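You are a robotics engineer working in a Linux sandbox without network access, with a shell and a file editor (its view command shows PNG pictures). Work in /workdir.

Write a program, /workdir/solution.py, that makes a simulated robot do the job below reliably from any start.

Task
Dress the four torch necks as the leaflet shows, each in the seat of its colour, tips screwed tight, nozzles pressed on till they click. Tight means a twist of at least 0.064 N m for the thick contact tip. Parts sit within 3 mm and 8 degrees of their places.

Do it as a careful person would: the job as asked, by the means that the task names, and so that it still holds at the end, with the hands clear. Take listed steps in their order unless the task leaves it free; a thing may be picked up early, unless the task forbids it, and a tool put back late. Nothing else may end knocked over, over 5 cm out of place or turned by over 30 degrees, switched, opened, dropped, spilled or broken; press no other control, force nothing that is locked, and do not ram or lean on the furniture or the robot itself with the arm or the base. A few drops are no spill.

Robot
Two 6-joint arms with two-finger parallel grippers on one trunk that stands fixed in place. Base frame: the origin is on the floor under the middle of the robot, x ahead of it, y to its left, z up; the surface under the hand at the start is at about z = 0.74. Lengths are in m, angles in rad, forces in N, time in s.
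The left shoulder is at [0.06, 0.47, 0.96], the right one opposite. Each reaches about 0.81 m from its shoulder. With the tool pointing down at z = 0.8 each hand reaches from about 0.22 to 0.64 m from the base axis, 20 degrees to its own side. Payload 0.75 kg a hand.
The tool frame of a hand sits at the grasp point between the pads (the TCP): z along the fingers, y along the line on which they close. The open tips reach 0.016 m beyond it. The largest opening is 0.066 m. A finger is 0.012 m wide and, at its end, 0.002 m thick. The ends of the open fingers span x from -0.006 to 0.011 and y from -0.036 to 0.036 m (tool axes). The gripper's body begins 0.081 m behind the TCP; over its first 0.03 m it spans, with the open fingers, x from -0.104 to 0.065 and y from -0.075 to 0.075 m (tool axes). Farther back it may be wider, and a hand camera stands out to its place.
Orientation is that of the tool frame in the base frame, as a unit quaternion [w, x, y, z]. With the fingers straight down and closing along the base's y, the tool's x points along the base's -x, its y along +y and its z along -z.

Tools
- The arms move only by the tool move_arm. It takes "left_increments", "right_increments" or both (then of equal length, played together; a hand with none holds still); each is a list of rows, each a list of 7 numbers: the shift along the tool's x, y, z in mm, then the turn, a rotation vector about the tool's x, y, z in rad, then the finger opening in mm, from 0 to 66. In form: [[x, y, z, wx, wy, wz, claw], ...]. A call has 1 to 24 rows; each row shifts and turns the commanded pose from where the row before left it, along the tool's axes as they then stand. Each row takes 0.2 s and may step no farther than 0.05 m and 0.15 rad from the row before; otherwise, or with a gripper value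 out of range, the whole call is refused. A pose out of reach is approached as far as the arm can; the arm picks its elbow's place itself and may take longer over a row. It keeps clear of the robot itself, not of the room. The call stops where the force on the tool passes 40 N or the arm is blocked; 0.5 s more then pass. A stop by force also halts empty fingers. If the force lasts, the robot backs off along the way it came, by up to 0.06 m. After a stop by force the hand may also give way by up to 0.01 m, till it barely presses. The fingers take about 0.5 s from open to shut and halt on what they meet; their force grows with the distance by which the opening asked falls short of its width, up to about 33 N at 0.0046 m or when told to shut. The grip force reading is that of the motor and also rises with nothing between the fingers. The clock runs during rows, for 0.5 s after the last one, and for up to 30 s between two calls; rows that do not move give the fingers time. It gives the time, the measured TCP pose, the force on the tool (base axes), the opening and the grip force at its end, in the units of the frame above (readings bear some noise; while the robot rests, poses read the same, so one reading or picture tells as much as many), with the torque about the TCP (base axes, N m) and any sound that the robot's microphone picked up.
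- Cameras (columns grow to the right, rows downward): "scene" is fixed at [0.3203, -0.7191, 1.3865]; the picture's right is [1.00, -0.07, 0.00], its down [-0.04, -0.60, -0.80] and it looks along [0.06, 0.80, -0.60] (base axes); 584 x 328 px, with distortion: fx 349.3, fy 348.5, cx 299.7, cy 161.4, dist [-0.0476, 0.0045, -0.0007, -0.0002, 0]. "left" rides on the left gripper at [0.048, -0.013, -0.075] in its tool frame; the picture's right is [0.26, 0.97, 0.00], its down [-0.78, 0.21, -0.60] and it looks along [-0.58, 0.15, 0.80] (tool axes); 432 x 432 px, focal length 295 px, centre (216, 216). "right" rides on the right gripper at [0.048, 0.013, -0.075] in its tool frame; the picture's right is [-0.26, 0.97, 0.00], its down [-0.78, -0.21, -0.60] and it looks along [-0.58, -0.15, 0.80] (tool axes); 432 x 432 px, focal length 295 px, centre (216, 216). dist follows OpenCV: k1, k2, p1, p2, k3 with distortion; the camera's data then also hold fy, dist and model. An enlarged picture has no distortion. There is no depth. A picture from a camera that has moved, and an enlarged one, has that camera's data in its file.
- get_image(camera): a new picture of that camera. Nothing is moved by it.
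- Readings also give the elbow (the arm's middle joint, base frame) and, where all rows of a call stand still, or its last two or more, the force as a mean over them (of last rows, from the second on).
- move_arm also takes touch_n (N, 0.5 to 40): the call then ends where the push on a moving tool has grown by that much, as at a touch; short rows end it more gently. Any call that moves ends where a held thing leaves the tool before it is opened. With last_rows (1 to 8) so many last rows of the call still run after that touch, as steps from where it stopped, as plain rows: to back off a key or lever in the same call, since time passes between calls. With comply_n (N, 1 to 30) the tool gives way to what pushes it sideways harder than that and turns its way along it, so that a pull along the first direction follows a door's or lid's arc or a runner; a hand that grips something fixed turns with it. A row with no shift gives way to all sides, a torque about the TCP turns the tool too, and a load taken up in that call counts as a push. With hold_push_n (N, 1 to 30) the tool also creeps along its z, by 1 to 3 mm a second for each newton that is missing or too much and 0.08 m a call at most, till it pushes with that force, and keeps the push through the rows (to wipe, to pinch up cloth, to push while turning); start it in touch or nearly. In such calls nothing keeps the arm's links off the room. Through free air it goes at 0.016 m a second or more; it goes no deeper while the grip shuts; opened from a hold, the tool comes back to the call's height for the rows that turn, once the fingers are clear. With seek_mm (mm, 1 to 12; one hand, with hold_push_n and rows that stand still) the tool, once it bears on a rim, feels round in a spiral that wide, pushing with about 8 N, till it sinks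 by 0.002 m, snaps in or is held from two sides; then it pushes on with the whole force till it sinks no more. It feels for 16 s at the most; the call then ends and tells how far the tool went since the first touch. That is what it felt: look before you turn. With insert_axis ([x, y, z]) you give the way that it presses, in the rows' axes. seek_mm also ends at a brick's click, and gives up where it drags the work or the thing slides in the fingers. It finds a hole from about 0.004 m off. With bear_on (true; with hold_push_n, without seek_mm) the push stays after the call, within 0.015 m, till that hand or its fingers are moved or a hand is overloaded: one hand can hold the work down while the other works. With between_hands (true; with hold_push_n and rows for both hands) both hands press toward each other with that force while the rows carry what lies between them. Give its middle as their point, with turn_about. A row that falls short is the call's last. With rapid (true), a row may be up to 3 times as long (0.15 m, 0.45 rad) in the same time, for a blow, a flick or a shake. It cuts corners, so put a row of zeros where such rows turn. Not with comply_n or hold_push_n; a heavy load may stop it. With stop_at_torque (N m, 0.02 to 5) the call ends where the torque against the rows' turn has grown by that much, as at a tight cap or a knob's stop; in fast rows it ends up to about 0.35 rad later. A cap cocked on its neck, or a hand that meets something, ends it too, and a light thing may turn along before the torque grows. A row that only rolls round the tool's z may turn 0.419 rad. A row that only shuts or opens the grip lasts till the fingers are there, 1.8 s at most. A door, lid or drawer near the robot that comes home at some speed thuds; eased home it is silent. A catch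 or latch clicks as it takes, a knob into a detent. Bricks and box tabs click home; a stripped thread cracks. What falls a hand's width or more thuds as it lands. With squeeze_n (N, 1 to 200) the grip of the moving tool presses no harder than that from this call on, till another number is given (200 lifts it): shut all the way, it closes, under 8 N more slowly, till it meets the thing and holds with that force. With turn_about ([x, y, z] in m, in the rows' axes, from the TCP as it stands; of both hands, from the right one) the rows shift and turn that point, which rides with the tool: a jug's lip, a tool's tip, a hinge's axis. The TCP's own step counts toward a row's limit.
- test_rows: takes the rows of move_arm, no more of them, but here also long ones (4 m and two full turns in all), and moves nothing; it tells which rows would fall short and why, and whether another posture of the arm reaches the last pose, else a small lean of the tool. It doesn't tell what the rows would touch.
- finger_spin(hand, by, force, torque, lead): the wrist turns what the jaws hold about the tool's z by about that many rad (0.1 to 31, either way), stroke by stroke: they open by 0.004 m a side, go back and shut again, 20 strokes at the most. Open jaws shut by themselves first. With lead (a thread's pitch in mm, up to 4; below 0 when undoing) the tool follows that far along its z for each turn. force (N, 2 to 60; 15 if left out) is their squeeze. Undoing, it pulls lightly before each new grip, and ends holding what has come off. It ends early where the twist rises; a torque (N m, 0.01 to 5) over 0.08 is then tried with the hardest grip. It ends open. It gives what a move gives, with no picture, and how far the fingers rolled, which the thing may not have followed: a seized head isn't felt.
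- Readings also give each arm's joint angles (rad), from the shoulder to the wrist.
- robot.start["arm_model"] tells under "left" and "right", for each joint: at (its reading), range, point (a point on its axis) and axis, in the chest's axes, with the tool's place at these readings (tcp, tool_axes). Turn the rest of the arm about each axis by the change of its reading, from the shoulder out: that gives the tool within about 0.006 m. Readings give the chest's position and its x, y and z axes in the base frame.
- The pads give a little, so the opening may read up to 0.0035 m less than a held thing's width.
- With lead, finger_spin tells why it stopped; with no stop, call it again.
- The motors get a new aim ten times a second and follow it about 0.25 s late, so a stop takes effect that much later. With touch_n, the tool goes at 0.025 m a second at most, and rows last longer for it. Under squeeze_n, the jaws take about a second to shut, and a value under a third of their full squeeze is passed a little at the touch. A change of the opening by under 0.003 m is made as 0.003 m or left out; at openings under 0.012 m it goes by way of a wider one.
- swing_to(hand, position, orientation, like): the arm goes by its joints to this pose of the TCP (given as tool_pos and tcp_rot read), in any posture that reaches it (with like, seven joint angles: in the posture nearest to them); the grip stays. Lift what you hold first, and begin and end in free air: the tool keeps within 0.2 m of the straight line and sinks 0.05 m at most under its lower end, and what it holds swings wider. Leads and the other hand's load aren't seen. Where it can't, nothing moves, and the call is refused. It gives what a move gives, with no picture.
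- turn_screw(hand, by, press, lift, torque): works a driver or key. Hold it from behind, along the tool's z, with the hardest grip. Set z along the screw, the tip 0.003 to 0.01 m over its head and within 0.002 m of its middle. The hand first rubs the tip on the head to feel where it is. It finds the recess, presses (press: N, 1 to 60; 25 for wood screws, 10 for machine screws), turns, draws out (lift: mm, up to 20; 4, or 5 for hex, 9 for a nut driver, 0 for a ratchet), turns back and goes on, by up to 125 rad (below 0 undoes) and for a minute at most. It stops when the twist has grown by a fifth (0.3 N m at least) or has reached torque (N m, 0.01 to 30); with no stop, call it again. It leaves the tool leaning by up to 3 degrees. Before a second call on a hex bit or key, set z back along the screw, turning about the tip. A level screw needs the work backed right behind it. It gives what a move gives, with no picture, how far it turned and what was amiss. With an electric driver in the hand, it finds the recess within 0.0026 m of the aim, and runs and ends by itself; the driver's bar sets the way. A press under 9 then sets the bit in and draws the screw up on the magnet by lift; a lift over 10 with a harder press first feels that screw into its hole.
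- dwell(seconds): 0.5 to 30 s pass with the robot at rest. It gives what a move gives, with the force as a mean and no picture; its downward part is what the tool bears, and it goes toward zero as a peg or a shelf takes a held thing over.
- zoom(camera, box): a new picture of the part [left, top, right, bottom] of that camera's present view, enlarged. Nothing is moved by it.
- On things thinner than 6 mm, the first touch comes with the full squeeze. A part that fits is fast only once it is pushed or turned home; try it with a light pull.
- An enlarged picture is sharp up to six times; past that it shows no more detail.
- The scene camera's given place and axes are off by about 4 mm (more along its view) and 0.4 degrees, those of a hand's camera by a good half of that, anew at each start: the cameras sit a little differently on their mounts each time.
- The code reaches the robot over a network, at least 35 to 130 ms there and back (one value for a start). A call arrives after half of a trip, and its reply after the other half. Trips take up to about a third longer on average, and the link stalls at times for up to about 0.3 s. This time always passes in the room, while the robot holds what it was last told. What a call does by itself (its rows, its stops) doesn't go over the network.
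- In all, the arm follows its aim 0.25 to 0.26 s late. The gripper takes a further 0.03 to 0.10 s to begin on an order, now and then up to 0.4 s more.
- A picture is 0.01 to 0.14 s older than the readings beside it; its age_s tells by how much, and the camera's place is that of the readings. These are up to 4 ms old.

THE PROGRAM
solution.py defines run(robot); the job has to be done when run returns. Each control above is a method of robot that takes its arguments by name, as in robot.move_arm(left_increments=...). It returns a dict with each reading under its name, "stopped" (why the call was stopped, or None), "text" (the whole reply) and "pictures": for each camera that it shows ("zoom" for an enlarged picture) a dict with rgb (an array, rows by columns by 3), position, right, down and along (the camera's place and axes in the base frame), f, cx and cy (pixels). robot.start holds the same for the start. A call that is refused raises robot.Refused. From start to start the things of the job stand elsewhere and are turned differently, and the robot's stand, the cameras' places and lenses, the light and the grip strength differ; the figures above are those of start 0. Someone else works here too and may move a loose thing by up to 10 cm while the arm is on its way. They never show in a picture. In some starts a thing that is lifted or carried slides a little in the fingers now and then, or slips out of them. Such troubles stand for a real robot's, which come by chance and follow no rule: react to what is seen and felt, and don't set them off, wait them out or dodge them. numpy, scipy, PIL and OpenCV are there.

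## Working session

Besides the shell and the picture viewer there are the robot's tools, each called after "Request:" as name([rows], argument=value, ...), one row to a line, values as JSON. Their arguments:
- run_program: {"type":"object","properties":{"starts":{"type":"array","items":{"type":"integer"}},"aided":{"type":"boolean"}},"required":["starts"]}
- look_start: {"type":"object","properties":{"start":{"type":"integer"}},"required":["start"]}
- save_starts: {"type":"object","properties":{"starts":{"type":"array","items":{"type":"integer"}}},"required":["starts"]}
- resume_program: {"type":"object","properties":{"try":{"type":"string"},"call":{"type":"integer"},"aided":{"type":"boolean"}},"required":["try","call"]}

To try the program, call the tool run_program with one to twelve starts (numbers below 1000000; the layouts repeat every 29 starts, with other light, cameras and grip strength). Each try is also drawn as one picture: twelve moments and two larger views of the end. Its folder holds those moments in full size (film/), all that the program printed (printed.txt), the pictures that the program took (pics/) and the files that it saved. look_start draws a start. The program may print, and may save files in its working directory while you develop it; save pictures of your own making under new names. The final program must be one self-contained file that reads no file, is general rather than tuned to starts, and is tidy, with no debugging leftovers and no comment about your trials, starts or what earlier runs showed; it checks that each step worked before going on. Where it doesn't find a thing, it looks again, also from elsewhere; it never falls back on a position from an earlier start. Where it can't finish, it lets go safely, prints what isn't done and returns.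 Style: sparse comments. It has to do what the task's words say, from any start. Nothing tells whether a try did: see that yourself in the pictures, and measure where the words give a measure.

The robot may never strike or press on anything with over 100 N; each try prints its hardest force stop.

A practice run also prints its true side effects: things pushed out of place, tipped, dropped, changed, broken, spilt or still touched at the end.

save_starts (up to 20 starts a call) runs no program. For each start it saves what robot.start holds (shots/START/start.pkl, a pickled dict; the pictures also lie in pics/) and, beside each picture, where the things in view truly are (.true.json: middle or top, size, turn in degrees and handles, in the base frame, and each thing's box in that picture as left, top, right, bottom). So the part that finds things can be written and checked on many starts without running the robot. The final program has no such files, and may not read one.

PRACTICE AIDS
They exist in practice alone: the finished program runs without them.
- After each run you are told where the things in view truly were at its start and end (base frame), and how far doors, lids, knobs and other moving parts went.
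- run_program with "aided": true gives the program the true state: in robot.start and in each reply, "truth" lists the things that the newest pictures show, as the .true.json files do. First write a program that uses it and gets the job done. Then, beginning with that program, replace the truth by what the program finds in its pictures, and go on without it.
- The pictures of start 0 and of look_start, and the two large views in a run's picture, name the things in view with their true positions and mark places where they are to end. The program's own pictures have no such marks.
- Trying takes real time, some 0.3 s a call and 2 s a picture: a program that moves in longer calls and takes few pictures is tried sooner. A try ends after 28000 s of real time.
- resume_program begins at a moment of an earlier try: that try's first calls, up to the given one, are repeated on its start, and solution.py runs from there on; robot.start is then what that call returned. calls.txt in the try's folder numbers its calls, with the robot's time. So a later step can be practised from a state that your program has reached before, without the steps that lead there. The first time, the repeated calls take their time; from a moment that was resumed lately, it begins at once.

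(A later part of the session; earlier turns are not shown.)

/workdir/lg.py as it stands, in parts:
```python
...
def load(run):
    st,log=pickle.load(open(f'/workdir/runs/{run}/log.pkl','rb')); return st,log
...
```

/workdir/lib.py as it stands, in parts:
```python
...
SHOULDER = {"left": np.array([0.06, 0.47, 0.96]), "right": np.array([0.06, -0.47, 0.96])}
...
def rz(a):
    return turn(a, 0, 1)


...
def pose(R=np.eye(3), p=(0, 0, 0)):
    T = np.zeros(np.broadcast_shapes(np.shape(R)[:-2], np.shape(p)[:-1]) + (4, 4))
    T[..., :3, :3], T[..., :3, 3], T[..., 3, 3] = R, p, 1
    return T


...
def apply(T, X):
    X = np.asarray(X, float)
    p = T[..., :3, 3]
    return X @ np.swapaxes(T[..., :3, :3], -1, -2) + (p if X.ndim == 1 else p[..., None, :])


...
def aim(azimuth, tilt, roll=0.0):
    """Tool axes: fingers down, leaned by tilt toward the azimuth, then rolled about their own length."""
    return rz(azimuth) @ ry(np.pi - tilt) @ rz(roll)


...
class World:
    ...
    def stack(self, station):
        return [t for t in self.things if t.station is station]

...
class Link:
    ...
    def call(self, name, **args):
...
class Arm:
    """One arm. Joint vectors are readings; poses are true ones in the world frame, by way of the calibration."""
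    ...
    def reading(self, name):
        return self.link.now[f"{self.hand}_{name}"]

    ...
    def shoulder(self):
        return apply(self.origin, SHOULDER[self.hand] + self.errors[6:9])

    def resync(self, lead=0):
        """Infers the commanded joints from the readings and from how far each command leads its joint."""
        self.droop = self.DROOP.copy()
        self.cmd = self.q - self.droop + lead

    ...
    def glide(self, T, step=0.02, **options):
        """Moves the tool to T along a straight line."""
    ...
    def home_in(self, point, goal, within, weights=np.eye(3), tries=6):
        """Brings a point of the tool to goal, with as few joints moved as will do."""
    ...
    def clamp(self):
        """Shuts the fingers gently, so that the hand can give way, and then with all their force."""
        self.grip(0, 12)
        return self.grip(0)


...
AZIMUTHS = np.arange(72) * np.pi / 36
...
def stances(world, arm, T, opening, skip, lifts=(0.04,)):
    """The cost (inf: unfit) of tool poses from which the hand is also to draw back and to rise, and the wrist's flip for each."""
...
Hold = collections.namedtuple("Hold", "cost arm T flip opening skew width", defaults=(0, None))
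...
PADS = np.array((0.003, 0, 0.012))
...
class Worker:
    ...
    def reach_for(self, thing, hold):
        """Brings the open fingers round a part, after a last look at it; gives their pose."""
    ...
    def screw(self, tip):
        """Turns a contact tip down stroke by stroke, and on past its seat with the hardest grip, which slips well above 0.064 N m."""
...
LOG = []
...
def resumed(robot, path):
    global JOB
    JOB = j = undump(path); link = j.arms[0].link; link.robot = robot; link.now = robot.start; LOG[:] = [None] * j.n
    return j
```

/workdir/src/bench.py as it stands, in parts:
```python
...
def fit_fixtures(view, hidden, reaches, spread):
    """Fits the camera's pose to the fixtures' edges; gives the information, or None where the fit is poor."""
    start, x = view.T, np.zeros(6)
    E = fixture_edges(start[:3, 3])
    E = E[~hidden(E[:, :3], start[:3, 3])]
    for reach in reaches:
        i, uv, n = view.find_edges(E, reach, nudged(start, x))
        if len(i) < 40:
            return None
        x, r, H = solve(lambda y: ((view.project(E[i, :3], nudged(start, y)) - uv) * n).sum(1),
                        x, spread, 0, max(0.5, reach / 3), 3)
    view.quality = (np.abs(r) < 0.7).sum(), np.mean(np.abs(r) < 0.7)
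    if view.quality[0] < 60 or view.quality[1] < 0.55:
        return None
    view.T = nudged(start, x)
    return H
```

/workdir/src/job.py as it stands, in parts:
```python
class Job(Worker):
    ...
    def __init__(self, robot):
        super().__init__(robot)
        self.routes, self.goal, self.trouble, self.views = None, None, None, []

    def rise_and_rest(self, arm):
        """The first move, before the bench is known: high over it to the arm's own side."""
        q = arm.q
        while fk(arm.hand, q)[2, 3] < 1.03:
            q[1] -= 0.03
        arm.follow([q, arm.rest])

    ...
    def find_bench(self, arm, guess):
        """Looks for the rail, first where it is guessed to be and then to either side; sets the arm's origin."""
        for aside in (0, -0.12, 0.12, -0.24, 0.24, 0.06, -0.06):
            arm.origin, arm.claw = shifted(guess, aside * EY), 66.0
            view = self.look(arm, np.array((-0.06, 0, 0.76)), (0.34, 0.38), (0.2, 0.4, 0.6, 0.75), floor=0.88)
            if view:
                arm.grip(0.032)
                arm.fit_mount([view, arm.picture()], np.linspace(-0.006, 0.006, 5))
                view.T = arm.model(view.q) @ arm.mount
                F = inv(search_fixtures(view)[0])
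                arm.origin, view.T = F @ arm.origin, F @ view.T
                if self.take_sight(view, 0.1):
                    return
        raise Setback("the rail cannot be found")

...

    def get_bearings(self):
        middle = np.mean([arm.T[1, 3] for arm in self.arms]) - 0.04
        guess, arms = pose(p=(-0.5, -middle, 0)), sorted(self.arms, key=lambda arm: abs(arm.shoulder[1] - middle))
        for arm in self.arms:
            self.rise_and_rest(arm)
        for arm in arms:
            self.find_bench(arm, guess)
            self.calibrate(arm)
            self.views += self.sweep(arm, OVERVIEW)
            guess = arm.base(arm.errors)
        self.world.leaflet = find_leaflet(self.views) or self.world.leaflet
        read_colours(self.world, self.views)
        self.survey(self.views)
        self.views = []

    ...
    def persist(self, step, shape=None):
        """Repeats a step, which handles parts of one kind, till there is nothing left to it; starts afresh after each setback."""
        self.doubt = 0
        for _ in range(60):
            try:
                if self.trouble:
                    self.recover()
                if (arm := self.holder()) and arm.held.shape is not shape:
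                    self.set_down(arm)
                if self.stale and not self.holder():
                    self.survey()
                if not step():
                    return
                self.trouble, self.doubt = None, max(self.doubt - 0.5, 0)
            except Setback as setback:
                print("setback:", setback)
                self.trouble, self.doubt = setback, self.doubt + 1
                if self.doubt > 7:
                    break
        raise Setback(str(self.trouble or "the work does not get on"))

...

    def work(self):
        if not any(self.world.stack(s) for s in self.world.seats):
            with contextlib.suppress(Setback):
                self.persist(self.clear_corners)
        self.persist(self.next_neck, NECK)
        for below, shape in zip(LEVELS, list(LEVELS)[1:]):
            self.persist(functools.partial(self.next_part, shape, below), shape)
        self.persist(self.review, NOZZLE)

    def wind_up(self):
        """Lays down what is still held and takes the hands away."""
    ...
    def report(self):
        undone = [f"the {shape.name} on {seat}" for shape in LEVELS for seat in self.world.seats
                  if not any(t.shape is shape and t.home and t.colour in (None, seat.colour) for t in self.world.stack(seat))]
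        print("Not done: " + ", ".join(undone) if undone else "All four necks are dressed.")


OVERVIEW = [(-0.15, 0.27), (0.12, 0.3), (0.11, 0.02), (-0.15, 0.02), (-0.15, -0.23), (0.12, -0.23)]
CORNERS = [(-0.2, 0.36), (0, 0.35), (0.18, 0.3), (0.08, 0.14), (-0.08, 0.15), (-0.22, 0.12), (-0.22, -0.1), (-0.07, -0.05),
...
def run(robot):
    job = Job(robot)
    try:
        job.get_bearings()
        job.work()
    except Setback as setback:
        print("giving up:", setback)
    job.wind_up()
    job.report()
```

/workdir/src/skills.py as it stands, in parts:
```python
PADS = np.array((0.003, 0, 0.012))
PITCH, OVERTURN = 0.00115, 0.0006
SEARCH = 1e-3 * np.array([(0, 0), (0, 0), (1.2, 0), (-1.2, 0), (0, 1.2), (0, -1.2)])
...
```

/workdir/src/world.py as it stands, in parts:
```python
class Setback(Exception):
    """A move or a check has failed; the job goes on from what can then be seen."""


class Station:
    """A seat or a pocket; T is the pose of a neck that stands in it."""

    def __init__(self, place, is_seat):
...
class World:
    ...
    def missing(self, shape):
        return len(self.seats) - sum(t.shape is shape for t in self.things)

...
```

```bash
cd /workdir && tail -42 runs/035_start2/solution.py | cut -c1-200; cat runs/035_start2/printed.txt | cut -c1-260 | tail -30; grep -v "^#" runs/035_start2/moves.txt | cut -c1-420 | tail -8
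```

```text
    wrap_m(Arm, 'fit_mount', None, lambda a, r, v: note('mount', a.hand, len(v), r, mm(offset(a.given_mount, a.mount))))
    wrap_m(Job, 'take_sight', lambda s, v, sp: setattr(v, 'T0', v.T), lambda s, r, v, sp: note('  sight', r, '%d/%.2f' % getattr(v, 'quality', (0, 0)), mm([np.linalg.norm(x) for x in np.split(offset(v
    wrap_m(Job, 'survey', lambda s, *a: a and dump('views.pkl', list(a[0])), lambda s, r, *a: note('SURVEY', [(t.shape.name[0], *mm(t.middle[:2], 0).astype(int).tolist()) for t in s.world.loose()], 'l
    wrap_m(Job, 'recover', lambda s: note('RECOVER'))
    for n in ('clear_corners', 'next_neck', 'next_part'): wrap_m(Job, n, _state)
    wrap_m(Job, '__init__', lambda s, r: None, lambda s, r, rb: globals().__setitem__('JOB', s))
    def _sb(self, *a):
        Exception.__init__(self, *a); note('!! SETBACK', *a, '<', *[f.name for f in traceback.extract_stack()[-9:-1] if f.name != 'g'][::-1][:5])
    Setback.__init__ = _sb
def resumed(robot, path):
    global JOB
    JOB = j = undump(path); link = j.arms[0].link; link.robot = robot; link.now = robot.start; LOG[:] = [None] * j.n
    return j

def run(robot):
    job = resumed(robot, '/workdir/runs/033_start2/state1097.pkl')
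    def yaw(arm):
        r = arm.link.call('get_image', camera=arm.hand)
        tr = r['truth']; tr = tr['things'] if isinstance(tr, dict) else tr
        return [(t['centre'][2], t['yaw']) for t in tr if 'tip' in t['name'] and t['centre'][1] > 0.11]
    try:
        job.next_part(TIP, DIFFUSER); job.next_part(TIP, DIFFUSER)
        tip = job.world.stack(job.world.seats[0])[-1]
        g = Arm.grip; n = [0]
        def grip(arm, o, squeeze=200):
            if o == 0:
                n[0] += 1
                if n[0] > 9: print('stroke', n[0], squeeze, yaw(arm))
            elif n[0] > 9: print('   end op', arm.reading('opening'), 'Mz', arm.reading('wrist_torque')[2])
            return g(arm, o, squeeze)
        Arm.grip = grip
        job.screw(tip); Arm.grip = g
        arm = job.arms[0]
        T = tip.T @ pose(rz(AZIMUTHS)) @ pose(aim(0, 0), (0, 0, 0.019 + 0.009)) @ pose(p=(-0.003, 0, 0))
        cost, flip = stances(job.world, arm, T, 0.024, [tip]); k = cost.argmin(); print('cost', cost[k])
        job.reach_for(tip, Hold(0, arm, T[k], flip[k], 0.022, 0))
        print('before', yaw(arm))
        for tq, f in ((0.064, 15), (0.08, 15), (0.08, 30)):
            r = arm.link.call('finger_spin', hand='left', by=1.0, force=f, torque=tq, lead=1.25)
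            print(tq, f, [l for l in r['text'].splitlines() if not l.startswith(('left_', 'right_', 'chest', 'clock', 'truth'))][:3], yaw(arm))
    except Exception:
        traceback.print_exc(file=sys.stdout)
stroke 10 12 []
   end op 0.0114 Mz 0.11
stroke 11 12 []
   end op 0.0114 Mz 0.06
stroke 12 12 []
   end op 0.011 Mz 0.2
stroke 13 200 []
   end op 0.0106 Mz 0.15
stroke 14 200 []
   end op 0.0106 Mz 0.13
stroke 15 200 []
   end op 0.0106 Mz 0.11
cost 0.12798970513972197
before []
0.064 15 ['stops so far: 2, the hardest at 40 N', 'fingers rolled: 0.419', 'strokes: 2'] []
0.08 15 ['stops so far: 2, the hardest at 40 N', 'fingers rolled: 0.89', 'strokes: 3'] []
0.08 30 ['stops so far: 2, the hardest at 40 N', 'fingers rolled: 0.0', 'strokes: 0'] []
    stops so far: 2, the hardest at 40 N | fingers rolled: 0.419 | strokes: 2 | stopped: the twist at the wrist rose to the torque asked for
    stops so far: 2, the hardest at 40 N | fingers rolled: 0.89 | strokes: 3 | stopped: the grip shut on nothing
    stops so far: 2, the hardest at 40 N | fingers rolled: 0.0 | strokes: 0 | stopped: the jaws are shut, and hold nothing
```

```bash
cd /workdir && grep -E "SCREW" runs/042_start34/notes.txt runs/042_start6/notes.txt; python - <<'E'
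import json,glob
f=sorted(glob.glob('shots/*/pics/*.true.json'))[0]; d=json.load(open(f)); print(f,type(d)); print(str(d)[:700])
E
```

```text
runs/042_start34/notes.txt:#592 907 SCREW the green seat
runs/042_start34/notes.txt:#754 1267 SCREW the blue seat
runs/042_start34/notes.txt:#895 1595 SCREW the red seat
runs/042_start34/notes.txt:#1090 2014 SCREW the white seat
runs/042_start6/notes.txt:#637 968 SCREW the blue seat
runs/042_start6/notes.txt:#791 1322 SCREW the green seat
runs/042_start6/notes.txt:#985 1740 SCREW the red seat
runs/042_start6/notes.txt:#1161 2116 SCREW the white seat
shots/0/pics/000_left.true.json <class 'dict'>
{'time_s': 0.0, 'things': [{'name': 'white torch neck', 'centre': [0.5, 0.265, 0.811], 'size': [0.028, 0.028, 0.134], 'yaw': -70.0, 'tilt': 0, 'foot_top_z': [0.744, 0.878], 'box': [131, 86, 180, 152]}, {'name': 'insulator ring', 'centre': [0.629, 0.141, 0.745], 'size': [0.03, 0.03, 0.01], 'yaw': 88.0, 'tilt': 0, 'foot_top_z': [0.74, 0.75]}, {'name': 'gas diffuser', 'centre': [0.594, -0.113, 0.749], 'size': [0.02, 0.02, 0.019], 'yaw': -132.0, 'tilt': 0, 'foot_top_z': [0.74, 0.759]}, {'name': 'blue torch neck', 'centre': [0.36, 0.265, 0.811], 'size': [0.028, 0.028, 0.134], 'yaw': -125.0, 'tilt': 0, 'foot_top_z': [0.744, 0.878]}, {'name': 'insulator ring', 'centre': [0.316, -0.09, 0.745], 'size
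```

```bash
cd /workdir && cat > r3.py <<'E'

def run(robot):
    job = resumed(robot, '/workdir/runs/042_start34/state1090.pkl')
    arm = job.arms[0]
    def yaw():
        for cam in ('left', 'scene'):
            r = arm.link.call('get_image', camera=cam)
            tr = r['truth']; tr = tr['things'] if isinstance(tr, dict) else tr
            f = [(t['centre'][2], t['yaw']) for t in tr if 'contact tip' in t['name'] and t['centre'][1] > 0.2 and t['centre'][2] > 0.85]
            if f: return f
        return [(t['name'], t['centre']) for t in tr if 'tip' in t['name']]
    try:
        tip = job.world.stack(job.world.seats[0])[-1]
        g = Arm.grip; n = [0]
        def grip(a, o, squeeze=200):
            op, M = a.reading('opening'), a.reading('wrist_torque')[2]
            r = g(a, o, squeeze)
            if o > 0: n[0] += 1; print('stroke', n[0], 'op', op, 'Mz', M, '->', a.reading('wrist_torque')[2], yaw())
            return r
        print('start', yaw())
        Arm.grip = grip
        job.screw(tip); Arm.grip = g
        T = tip.T @ pose(rz(AZIMUTHS)) @ pose(aim(0, 0), (0, 0, 0.019 + 0.009)) @ pose(p=(-0.002, 0, 0))
        cost, flip = stances(job.world, arm, T, 0.024, [tip]); k = cost.argmin(); print('cost', cost[k])
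        Tg = job.reach_for(tip, Hold(0, arm, T[k], flip[k], 0.022, 0))
        print('before', yaw())
        for tq, f in ((0.064, 30), (0.08, 30), (0.1, 30), (0.15, 30), (0.2, 30)):
            arm.resync(); arm.grip(0.024); arm.glide(Tg); arm.home_in(PADS, apply(Tg, PADS), 0.0008); arm.clamp()
            r = arm.link.call('finger_spin', hand='left', by=0.5, force=f, torque=tq, lead=1.15)
            print(tq, f, [l for l in r['text'].splitlines() if not l.startswith(('left_', 'right_', 'chest', 'clock', 'truth'))][:5], yaw())
    except Exception:
        traceback.print_exc(file=sys.stdout)
E
./mk r3.py
```

```text
(no output)
```

Request:
resume_program(try="042_start34", call=1090, aided=true)

```text
start 34: the program ran to its end; ended at 2506 s after 219 calls; force stops 0; side effects: none; picture: runs/045_start34/film.png
truly, at the start (base frame, m): white torch neck middle [0.45, 0.365, 0.811], turned -70.0 degrees; insulator ring middle [0.247, 0.103, 0.745], turned 86.0 degrees; gas diffuser middle [0.415, 0.057, 0.749], turned 127.0 degrees; blue torch neck middle [0.31, 0.365, 0.811], turned -125.0 degrees; insulator ring middle [0.389, 0.289, 0.745], turned -117.0 degrees; gas diffuser middle [0.575, 0.151, 0.749], turned 164.0 degrees; red torch neck middle [0.52, 0.365, 0.811], turned -30.0 degrees; insulator ring middle [0.29, -0.02, 0.745], turned 61.0 degrees; gas diffuser middle [0.303, 0.209, 0.749], turned 60.0 degrees; green torch neck middle [0.38, 0.365, 0.811], turned -90.0 degrees; insulator ring middle [0.249, 0.257, 0.745], turned -115.0 degrees; gas diffuser middle [0.573, 0.193, 0.749], turned 98.0 degrees; thick contact tip middle [0.58, 0.328, 0.746], turned 62.0 degrees; wide gas nozzle middle [0.558, 0.02, 0.754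], turned 23.0 degrees; thick contact tip middle [0.588, -0.098, 0.746], turned -82.0 degrees; wide gas nozzle middle [0.462, -0.073, 0.754], turned -26.0 degrees
truly, at the end (base frame, m): white torch neck middle [0.475, 0.228, 0.819], turned -92.0 degrees; blue torch neck middle [0.475, 0.156, 0.819], turned -92.0 degrees; red torch neck middle [0.475, 0.084, 0.819], turned -92.0 degrees; insulator ring middle [0.475, 0.084, 0.842], turned 60.0 degrees; gas diffuser middle [0.475, 0.228, 0.873], turned -151.0 degrees; green torch neck middle [0.475, 0.012, 0.819], turned 88.0 degrees; insulator ring middle [0.475, 0.228, 0.842], turned 63.0 degrees; thick contact tip middle [0.475, 0.228, 0.895], turned 151.0 degrees; wide gas nozzle middle [0.462, -0.073, 0.754], turned -26.0 degrees; wide gas nozzle middle [0.413, 0.165, 0.754], turned -170.0 degrees; leaflet middle [0.731, 0.159, 0.873], turned -94.0 degrees; blue tip box middle [0.28, -0.438, 0.752], turned -96.0 degrees; orange nozzle box middle [0.375, -0.425, 0.755], turned -86.0 degrees; brown carton left bottom flap middle [0.313, -0.59, 0.748], turned to 0.0 degrees (shut 90.0, open 0.0); yellow roll box middle [0.285, -0.34, 0.755], turned -82.0 degrees; shipping label middle [0.5, -0.385, 0.815], turned -90.0 degrees
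truly, parts that move: brown carton left bottom flap turns from 90 (shut) to 0 (open) degrees: 0 at the start, 0 to 0 on the way, 0 at the end
start [(0.9, 154.0)]
stroke 1 op 0.0113 Mz 0.11 -> 0.05 [(0.899, 32.0)]
stroke 2 op 0.0113 Mz 0.09 -> 0.02 [(0.899, -94.0)]
stroke 3 op 0.0113 Mz 0.1 -> 0.04 [(0.899, 145.0)]
stroke 4 op 0.0113 Mz 0.11 -> 0.07 [(0.898, 22.0)]
stroke 5 op 0.0113 Mz 0.1 -> 0.05 [(0.898, -102.0)]
stroke 6 op 0.0113 Mz 0.12 -> -0.04 [(0.897, 133.0)]
stroke 7 op 0.0113 Mz 0.07 -> -0.04 [(0.897, 12.0)]
stroke 8 op 0.0109 Mz 0.09 -> 0.03 [(0.896, -106.0)]
stroke 9 op 0.0109 Mz 0.06 -> -0.02 [(0.896, 131.0)]
stroke 10 op 0.0113 Mz 0.08 -> 0.06 [(0.896, 8.0)]
stroke 11 op 0.0109 Mz 0.11 -> -0.02 [(0.895, -116.0)]
stroke 12 op 0.0113 Mz 0.18 -> 0.0 [(0.895, 166.0)]
stroke 13 op 0.0113 Mz 0.13 -> 0.0 [(0.895, 164.0)]
stroke 14 op 0.0109 Mz 0.22 -> 0.0 [(0.895, 151.0)]
stroke 15 op 0.0105 Mz 0.17 -> 0.03 [(0.895, 151.0)]
stroke 16 op 0.0109 Mz 0.24 -> -0.04 [(0.895, 151.0)]
stroke 17 op 0.0105 Mz 0.21 -> 0.12 [(0.895, 151.0)]
stroke 18 op 0.0105 Mz 0.22 -> 0.1 [(0.895, 151.0)]
stroke 19 op 0.0105 Mz 0.19 -> -0.03 [(0.895, 151.0)]
cost 0.1363934568970998
before [(0.895, 151.0)]
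0.064 30 ['fingers rolled: 0.087', 'strokes: 2', 'stopped: the twist at the wrist rose to the torque asked for'] [(0.895, 154.0)]
0.08 30 ['fingers rolled: 0.14', 'strokes: 2', 'stopped: the twist at the wrist rose to the torque asked for'] [(0.895, 154.0)]
0.1 30 ['fingers rolled: 0.227', 'strokes: 2', 'stopped: the twist at the wrist rose to the torque asked for'] [(0.895, 153.0)]
0.15 30 ['fingers rolled: 0.227', 'strokes: 2', 'stopped: the twist at the wrist rose to the torque asked for'] [(0.895, 154.0)]
0.2 30 ['fingers rolled: 0.489', 'strokes: 2', 'stopped: the twist at the wrist rose to the torque asked for'] [(0.895, 151.0)]
```

```bash
cd /workdir && python - <<'E'
s=open('r3.py').read()
s=s.replace("if 'contact tip' in t['name'] and t['centre'][1] > 0.2 and t['centre'][2] > 0.85]","if ('contact tip' in t['name'] or 'neck' in t['name']) and t['centre'][1] > 0.2 and t['centre'][2] > 0.81]")
s=s.replace("        Arm.grip = grip\n","        Arm.grip = grip; c = Arm.clamp; Arm.clamp = lambda a: a.grip(0, 5); Arm.grip = lambda a, o, squeeze=200: g(a, o, 5 if squeeze == 12 else squeeze)\n")
s=s.replace("job.screw(tip); Arm.grip = g","job.screw(tip); Arm.grip = g; Arm.clamp = c")
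s=s.replace("((0.064, 30), (0.08, 30),","((0.03, 30), (0.05, 30), (0.064, 30), (0.064, 30), (0.08, 30),")
open('r3.py','w').write(s)
E
./mk r3.py
```

```text
(no output)
```

Request:
resume_program(try="042_start34", call=1090, aided=true)

```text
start 34: the program ran to its end; ended at 2564 s after 223 calls; force stops 0; side effects: none; picture: runs/046_start34/film.png
truly, at the start (base frame, m): white torch neck middle [0.45, 0.365, 0.811], turned -70.0 degrees; insulator ring middle [0.247, 0.103, 0.745], turned 86.0 degrees; gas diffuser middle [0.415, 0.057, 0.749], turned 127.0 degrees; blue torch neck middle [0.31, 0.365, 0.811], turned -125.0 degrees; insulator ring middle [0.389, 0.289, 0.745], turned -117.0 degrees; gas diffuser middle [0.575, 0.151, 0.749], turned 164.0 degrees; red torch neck middle [0.52, 0.365, 0.811], turned -30.0 degrees; insulator ring middle [0.29, -0.02, 0.745], turned 61.0 degrees; gas diffuser middle [0.303, 0.209, 0.749], turned 60.0 degrees; green torch neck middle [0.38, 0.365, 0.811], turned -90.0 degrees; insulator ring middle [0.249, 0.257, 0.745], turned -115.0 degrees; gas diffuser middle [0.573, 0.193, 0.749], turned 98.0 degrees; thick contact tip middle [0.58, 0.328, 0.746], turned 62.0 degrees; wide gas nozzle middle [0.558, 0.02, 0.754], turned 23.0 degrees; thick contact tip middle [0.588, -0.098, 0.746], turned -82.0 degrees; wide gas nozzle middle [0.462, -0.073, 0.754], turned -26.0 degrees
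truly, at the end (base frame, m): white torch neck middle [0.475, 0.228, 0.819], turned -91.0 degrees; gas diffuser middle [0.475, 0.012, 0.873], turned 88.0 degrees; blue torch neck middle [0.475, 0.156, 0.819], turned -92.0 degrees; red torch neck middle [0.475, 0.084, 0.819], turned -92.0 degrees; insulator ring middle [0.475, 0.084, 0.842], turned 60.0 degrees; gas diffuser middle [0.475, 0.228, 0.873], turned -127.0 degrees; green torch neck middle [0.475, 0.012, 0.819], turned 88.0 degrees; insulator ring middle [0.475, 0.229, 0.842], turned 31.0 degrees; thick contact tip middle [0.475, 0.228, 0.895], turned 152.0 degrees; wide gas nozzle middle [0.462, -0.073, 0.754], turned -26.0 degrees; wide gas nozzle middle [0.413, 0.165, 0.754], turned -170.0 degrees; leaflet middle [0.731, 0.159, 0.873], turned -94.0 degrees; blue tip box middle [0.28, -0.438, 0.752], turned -96.0 degrees; orange nozzle box middle [0.375, -0.425, 0.755], turned -86.0 degrees; brown carton left bottom flap middle [0.313, -0.59, 0.748], turned to 0.0 degrees (shut 90.0, open 0.0); yellow roll box middle [0.285, -0.34, 0.755], turned -82.0 degrees
truly, parts that move: brown carton left bottom flap turns from 90 (shut) to 0 (open) degrees: 0 at the start, 0 to 0 on the way, 0 at the end
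start [(0.819, -90.0), (0.9, 154.0)]
cost 0.12896018325244896
before [(0.819, -92.0), (0.895, 164.0)]
0.03 30 ['fingers rolled: 0.0', 'strokes: 2', 'stopped: the twist at the wrist rose to the torque asked for'] [(0.819, -89.0), (0.895, 159.0)]
0.05 30 ['fingers rolled: 0.07', 'strokes: 2', 'stopped: the twist at the wrist rose to the torque asked for'] [(0.819, -90.0), (0.895, 153.0)]
0.064 30 ['fingers rolled: 0.087', 'strokes: 2', 'stopped: the twist at the wrist rose to the torque asked for'] [(0.819, -90.0), (0.895, 153.0)]
0.064 30 ['fingers rolled: 0.14', 'strokes: 2', 'stopped: the twist at the wrist rose to the torque asked for'] [(0.819, -89.0), (0.895, 153.0)]
0.08 30 ['fingers rolled: 0.209', 'strokes: 2', 'stopped: the twist at the wrist rose to the torque asked for'] [(0.819, -89.0), (0.895, 153.0)]
0.1 30 ['fingers rolled: 0.227', 'strokes: 2', 'stopped: the twist at the wrist rose to the torque asked for'] [(0.819, -90.0), (0.895, 152.0)]
0.15 30 ['fingers rolled: 0.227', 'strokes: 2', 'stopped: the twist at the wrist rose to the torque asked for'] [(0.819, -89.0), (0.895, 154.0)]
0.2 30 ['fingers rolled: 0.506', 'strokes: 1'] [(0.819, -91.0), (0.895, 152.0)]
```

```bash
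cd /workdir && cat > t72.py <<'E'
import re,glob,numpy as np,sys
for d in sorted(glob.glob(sys.argv[1])):
    N=open(d+'/notes.txt').read().splitlines(); M=open(d+'/moves.txt').read().splitlines(); out=[]
    hard=[int(l.split()[0][1:]) for l in M if l.startswith('#') and "'squeeze_n': 200" in l and float(re.search(r' op (\S+)',l)[1])<0.013]
    cur=None
    for l in N:
        n=int(l.split()[0][1:]) if l.startswith('#') else 0
        if 'SCREW' in l: cur=[n,[]]; out.append(cur)
        elif cur and 'confirm tip' in l: cur[1].append((n,float(re.search(r'proud (\S+)',l)[1])))
        elif 'TAKE' in l or 'INSPECT' in l: cur=None
    s=''
    for n,c in out:
        if c: s+=' [%s h%d]'%(' '.join('%.1f'%p for _,p in c[-3:]),sum(n<h<c[-1][0] for h in hard))
    print(d[9:],s)
E
python t72.py 'runs/042_start*'
```

```text
start12  [2.8 0.4 0.2 h3] [1.4 0.2 0.5 h11] [1.4 0.3 0.5 h9] [5.3 3.4 1.0 h0] [0.2 0.4 h3]
start15  [2.8 1.1 0.3 h3] [3.1 1.1 0.5 h6] [1.4 0.3 0.3 h12] [2.9 0.6 0.3 h3]
start17  [3.1 1.0 0.1 h3] [3.1 0.7 0.4 h3] [0.8 0.0 0.3 h8] [1.2 0.1 0.1 h9]
start19  [1.0 0.2 0.2 h6] [2.8 0.1 0.1 h4] [3.1 0.9 0.3 h6] [3.1 0.6 0.1 h4]
start29  [2.9 0.8 0.5 h4] [1.3 0.3 0.4 h11] [1.1 0.1 0.3 h9] [3.0 0.5 0.2 h4]
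start30  [1.3 0.4 0.3 h12] [0.9 1.0 0.6 h8] [2.9 0.7 -0.1 h5] [2.8 1.0 0.6 h3]
start33  [1.0 0.2 0.2 h7] [1.3 0.3 0.4 h6] [2.8 0.8 0.1 h4] [2.9 0.5 -0.0 h4]
start34  [1.6 -0.0 0.7 h4] [3.2 1.2 0.6 h4] [1.2 0.1 0.3 h7] [0.3 1.0 0.8 h10]
start36  [2.9 1.0 0.4 h3] [2.8 1.0 0.2 h4] [2.6 1.0 0.2 h7] [1.0 -0.0 0.1 h10]
start42  [1.2 0.3 0.3 h10] [2.9 0.5 0.1 h3] [0.7 0.2 0.4 h8] [2.9 0.7 0.2 h4]
start45  [3.2 0.9 0.1 h5] [1.1 0.3 0.3 h5] [3.2 1.1 0.2 h7] [3.5 0.6 0.2 h4]
start6  [2.9 0.6 0.6 h4] [1.0 0.3 0.5 h6] [3.2 0.9 0.1 h6] [1.3 0.3 0.2 h6]
```

```bash
cd /workdir && sed -i 's/PITCH, OVERTURN = 0.00115, 0.0006/PITCH, OVERTURN = 0.00115, 0.0009/' src/skills.py && cat > t73.py <<'E'
import re,glob,sys
for d in sorted(glob.glob('runs/03[6-8]_*')+glob.glob('runs/04[12]_*')):
    N=open(d+'/notes.txt').read().splitlines(); k=0; last=''
    for l in N:
        if 'TAKE' in l: k+=1; last=l
        if ('left the tool' in l or 'slipped' in l) and 'enter' not in l and 'sink' not in l:
            print(d[5:],'take',k,last.split('[')[0].split('TAKE')[1],re.search(r'tilt \d+',last)[0],l.split()[0],l.split()[1],'|',l.split('SETBACK')[1][:24],'<',l.split('<')[1][:50])
E
python t73.py
```

```text
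036_start1 take 3  tip  tilt 33 #159 267 |  stopped in row 7 (right <  send follow glide drag relocateTraceback (most recent call last):
  File "/workdir/t73.py", line 7, in <module>
    print(d[5:],'take',k,last.split('[')[0].split('TAKE')[1],re.search(r'tilt \d+',last)[0],l.split()[0],l.split()[1],'|',l.split('SETBACK')[1][:24],'<',l.split('<')[1][:50])
                         ~~~~~~~~~~~~~~~~~~~~~~~~~~~~~~~~^^^
IndexError: list index out of range
```

```bash
cd /workdir && sed -i "s/l.split('<')\[1\]\[:50\]/l.split('<')[-1][:50]/" t73.py && python t73.py
```

```text
036_start1 take 3  tip  tilt 33 #159 267 |  stopped in row 7 (right <  send follow glide drag relocateTraceback (most recent call last):
  File "/workdir/t73.py", line 7, in <module>
    print(d[5:],'take',k,last.split('[')[0].split('TAKE')[1],re.search(r'tilt \d+',last)[0],l.split()[0],l.split()[1],'|',l.split('SETBACK')[1][:24],'<',l.split('<')[-1][:50])
                         ~~~~~~~~~~~~~~~~~~~~~~~~~~~~~~~~^^^
IndexError: list index out of range
```

```bash
cd /workdir && sed -i "s/if ('left the tool' in l/if 'SETBACK' in l and last and ('left the tool' in l/; s/last.split('\[')\[0\].split('TAKE')\[1\]/last.split('[')[0].split('TAKE')[-1]/" t73.py && python t73.py 2>&1 | cut -c1-150
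```

```text
036_start1 take 3  tip  tilt 33 #159 267 |  stopped in row 7 (right <  send follow glide drag relocate
037_start16 take 1  nozzle  tilt 14 #136 238 |  the nozzle has slipped  <  send follow travel set_down relocate
037_start7 take 2  nozzle  tilt 28 #112 219 |  the nozzle has slipped  <  send follow glide take relocate
038_start16 take 20  nozzle  tilt 8 #1391 2289 |  stopped in row 4 (right <  send follow glide take fetch
038_start16 take 23  nozzle  tilt 23 #1505 2446 |  stopped in row 3 (right <  send follow glide put next_part
038_start7 take 3  nozzle  tilt 28 #137 269 |  stopped in row 3 (right <  send follow glide take relocate
041_start11 take 22  nozzle  tilt 10 #1235 2290 |  stopped in row 6 (right <  send follow glide take fetch
041_start14 take 1  nozzle  tilt 27 #120 224 |  stopped in row 6 (right <  send follow glide take relocate
041_start15 take 31  nozzle  tilt 10 #1654 2790 |  stopped in row 4 (right <  send follow glide take fetch
042_start15 take 28  nozzle  tilt 10 #1652 2804 |  stopped in row 6 (right <  send follow glide take fetch
042_start29 take 24  nozzle  tilt 5 #1402 2708 |  stopped in row 5 (left  <  send follow glide take fetch
042_start30 take 4  nozzle  tilt 20 #173 315 |  the nozzle has slipped  <  send follow glide take relocate
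042_start33 take 1  nozzle  tilt 0 #83 158 |  stopped in row 5 (right <  send follow glide take relocate
042_start36 take 1  nozzle  tilt 28 #97 213 |  the nozzle has slipped  <  send follow travel set_down relocate
```

```bash
cd /workdir && cp -r src src_old7 && python - <<'E'
s=open('src/job.py').read()
s=s.replace('''        self.routes, self.goal, self.trouble, self.views = None, None, None, []
''','''        self.routes, self.goal, self.trouble, self.views = None, None, None, []
        self.middle = np.mean([arm.T[1, 3] for arm in self.arms]) - 0.04
''')
s=s.replace('''        for aside in (0, -0.12, 0.12, -0.24, 0.24, 0.06, -0.06):
''','''        arm.errors, arm.sights = np.zeros_like(arm.errors), []
        for aside in (0, -0.12, 0.12, -0.24, 0.24, 0.06, -0.06):
''')
s=s.replace('''    def get_bearings(self):
        middle = np.mean([arm.T[1, 3] for arm in self.arms]) - 0.04
        guess, arms = pose(p=(-0.5, -middle, 0)), sorted(self.arms, key=lambda arm: abs(arm.shoulder[1] - middle))
        for arm in self.arms:
            self.rise_and_rest(arm)
        for arm in arms:
''','''    def get_bearings(self):
        """Finds the bench, which is first sought ahead of the hands, calibrates the arms and sees what lies about."""
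        guess, self.views = pose(p=(-0.5, -self.middle, 0)), []
        for arm in self.arms:
            self.rise_and_rest(arm)
        for arm in sorted(self.arms, key=lambda arm: abs(SHOULDER[arm.hand][1] - self.middle)):
''')
s=s.replace('''            except Setback as setback:
                print("setback:", setback)
                self.trouble, self.doubt''','''            except FAILURES as setback:
                print("setback:", setback)
                self.trouble, self.doubt''')
s=s.replace('''            except Setback as setback:
                print("setback:", setback)
                self.doubt += 1''','''            except FAILURES as setback:
                print("setback:", setback)
                self.doubt += 1''')
s=s.replace('''    def work(self):
        if not any(self.world.stack(s) for s in self.world.seats):
            with contextlib.suppress(Setback):
                self.persist(self.clear_corners)
''','''    def work(self):
        self.persist(self.get_bearings)
        with contextlib.suppress(Setback):
            self.persist(self.clear_corners)
''')
s=s.replace('''        job.get_bearings()
        job.work()
    except Setback as setback:
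        print("giving up:", setback)
    job.wind_up()
    job.report()''','''        job.work()
    except Setback as setback:
        print("giving up:", setback)
    finally:
        job.wind_up()
        job.report()''')
i=s.index('OVERVIEW = ['); k=s.index('def run(robot)')
consts=s[i:k].rstrip(); s=s[:i]+s[k:]
s='\n\n# Places on the table that are looked at: always, and while a part is missing.\n'+consts+'\n'+s
open('src/job.py','w').write(s)
s=open('src/world.py').read()
s=s.replace('''can then be seen."""
''','''can then be seen."""


# A fit or a plan that has no solution raises ValueError.
FAILURES = (Setback, ValueError)
''')
open('src/world.py','w').write(s)
s=open('src/bench.py').read()
s=s.replace('''    view.quality = (np.abs(r) < 0.7).sum(), np.mean(np.abs(r) < 0.7)
    if view.quality[0] < 60 or view.quality[1] < 0.55:
''','''    close = np.abs(r) < 0.7
    if close.sum() < 60 or close.mean() < 0.55:
''')
open('src/bench.py','w').write(s)
E
cat > r1.py <<'E'

_run = run
def run(robot):
    try:
        if robot.start['clock'] > 1:
            job = resumed(robot, STATE); job.get_bearings = lambda: None
            if any(job.world.stack(s) for s in job.world.seats): job.clear_corners = lambda: None
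            try: job.work()
            except Setback as e: print('giving up', e)
            job.wind_up(); job.report()
        else:
            _run(robot)
    except Exception:
        traceback.print_exc(file=sys.stdout)
    print('cpu %.0f' % time.process_time(), 'calls', len(LOG))
STATE = '/workdir/runs/033_start2/state1097.pkl'
E
./mk r1.py; for n in 120 125 130; do cat src/{kin,view,shapes,world,arm,bench,parts,find,plan,skills,job}.py | awk -v n=$n 'length>n' | wc -l; done; python -m pyflakes --version 2>&1 | head -1; python -m black --version 2>&1 | head -1;  cd src; awk 'length>120 {print FILENAME":"FNR": "$0}' {kin,view,shapes,world,arm,bench,parts,find}.py | cut -c1-175
```

```text
72
51
25
python3.13: No module named pyflakes
python3.13: No module named black
kin.py:135:     q1 = np.arctan2(np.hypot(w[..., 0], w[..., 1]), w[..., 2]) - np.arctan2(FORE * np.sin(bend), a + FORE * np.cos(bend)) - lean
kin.py:137:     return np.stack([q0, q1, q2, np.arctan2(flip * W[..., 1, 2], flip * W[..., 0, 2]), flip * np.arccos(np.clip(W[..., 2, 2], -1, 1)),
view.py:78:         return inside & (self.blocked[np.clip(v, 0, self.h - 1).astype(int), np.clip(u, 0, self.w - 1).astype(int)] == 0)
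shapes.py:111: NOZZLE = Shape("nozzle", [(11.7, 0, None), (14, 0, ANY), (14, 46, WARM), (10, 67, WARM), (7.5, 67, None), (10.9, 46, None),
shapes.py:116: FINGER = 1e-3 * np.array([(16, -1.6, 8.4, 0, 2.2), (-20, -14, 17, 3.4, 18.5), (-38, -25, 27, 5.2, 27), (-52, -29, 30, 6.5, 28),
shapes.py:127:     return np.array([(x, side * (opening / 2 + y), z) for z, x0, x1, y0, y1 in sections for x in (x0, x1) for y in (y0, y1)])
shapes.py:137:         a, b, c, d, e = 1e-3 * np.array([(8, 0, 16.1), (-1.2, 0, 16.1), (-21.1, 5.4, -40), (8.9, 3.4, 14), (16, 17.5, -20)]) \
world.py:113:                     d[i] = np.minimum(d[i], t.shape.distance((P[i] - t.T[:3, 3]) @ t.T[:3, :3]) + 0.007 * self.daring * (t.station is None))
arm.py:77:         """The readings at which the tool is truly at T. Without flip, the wrist stays as near as it can to where it is."""
arm.py:123:                 found = [(v, E, *v.find_edges(E, reach, nudged(self.given_mount, x), False)) for v, E in zip(views, edges)]
arm.py:141:         rows = np.column_stack([1e3 * steps[:, :3, 3], rotvec(steps[:, :3, :3]), np.full(len(steps), self.claw)]).tolist()
arm.py:144:             self.clicks += any(line.startswith("heard") and ("snap" in line or "click" in line) for line in reply["text"].splitlines())
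arm.py:207:         """Lowers a point of the tool through mouth by the shoulder alone, so that the other joints' friction adds no error."""
bench.py:8:     label = ((b - r) / top > 0.25) | (((r - g) / top > 0.4) & ((g - b) / top < 0.12)) | ((g - np.maximum(r, b)) / top > 0.18)
parts.py:47:             return pose(rz(yaw + x[2]), pivot + (x[0], x[1], 0) + along * T[:3, 2] + aside * np.cross(EZ, T[:3, 2])) @ shifted(T, -pivot)
find.py:8:         keys, looks = sift.detectAndCompute(np.clip(v.rgb.mean(2), 0, 255).astype(np.uint8), np.uint8(far & (v.blocked == 0)))
find.py:13:             pairs = [(a.queryIdx, a.trainIdx) for a, b in cv2.BFMatcher().knnMatch(looks, other_looks, 2) if a.distance < 0.75 * b.distance]
find.py:19:                 points += list(X[(size > 0.15) & (np.abs(n @ gap) < 0.002 * size) & (X[:, 2] > TABLE + 0.015) & (X[:, 0] > 0.1)])
find.py:55:     return np.clip(((r - b) / (r + 12) - 0.16) / 0.16, 0, 1) * np.clip((0.68 - hue) / 0.08, 0, 1) * np.clip((hue - 0.06) / 0.06, 0, 1)
find.py:93:     x, y = np.meshgrid(*[1e3 * Overview.CELL * np.arange(-n, n + 1) for n in [int((shape.length / 2 + 0.02) / Overview.CELL)] * 2],
find.py:99:         return 0.019, [(1, 0.9, (r > 7.5) & (r < 10)), (1, -0.5, r < 6.3), (1, -0.4, (r > 11.3) & (r < 13.5)), (0, -1, r < 11)]
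find.py:103:         return 0.006, [(0, 1, band(u, v, -16, 16, 4.5, 4.5)), (0, -1.5, band(u, v, -23, 23, 12, 12) & ~band(u, v, -19, 19, 8, 8))]
find.py:109:     return shape.radius, [(2, 0.9, band(u, v, -half, half, radius, radius)), (0, -1, band(u, v, -half, half, radius, radius)),
find.py:128:         scores.append(sum(cv2.filter2D(maps[..., k].copy(), -1, sum(w * m / m.sum() for i, w, m in terms if i == k).astype(np.float32),
find.py:132:     return sorted(((best[i, j], resting(shape, upright, overview.xy[i, j], yaws[turn_of[i, j]], overview.floor)) for i, j in peaks),
```

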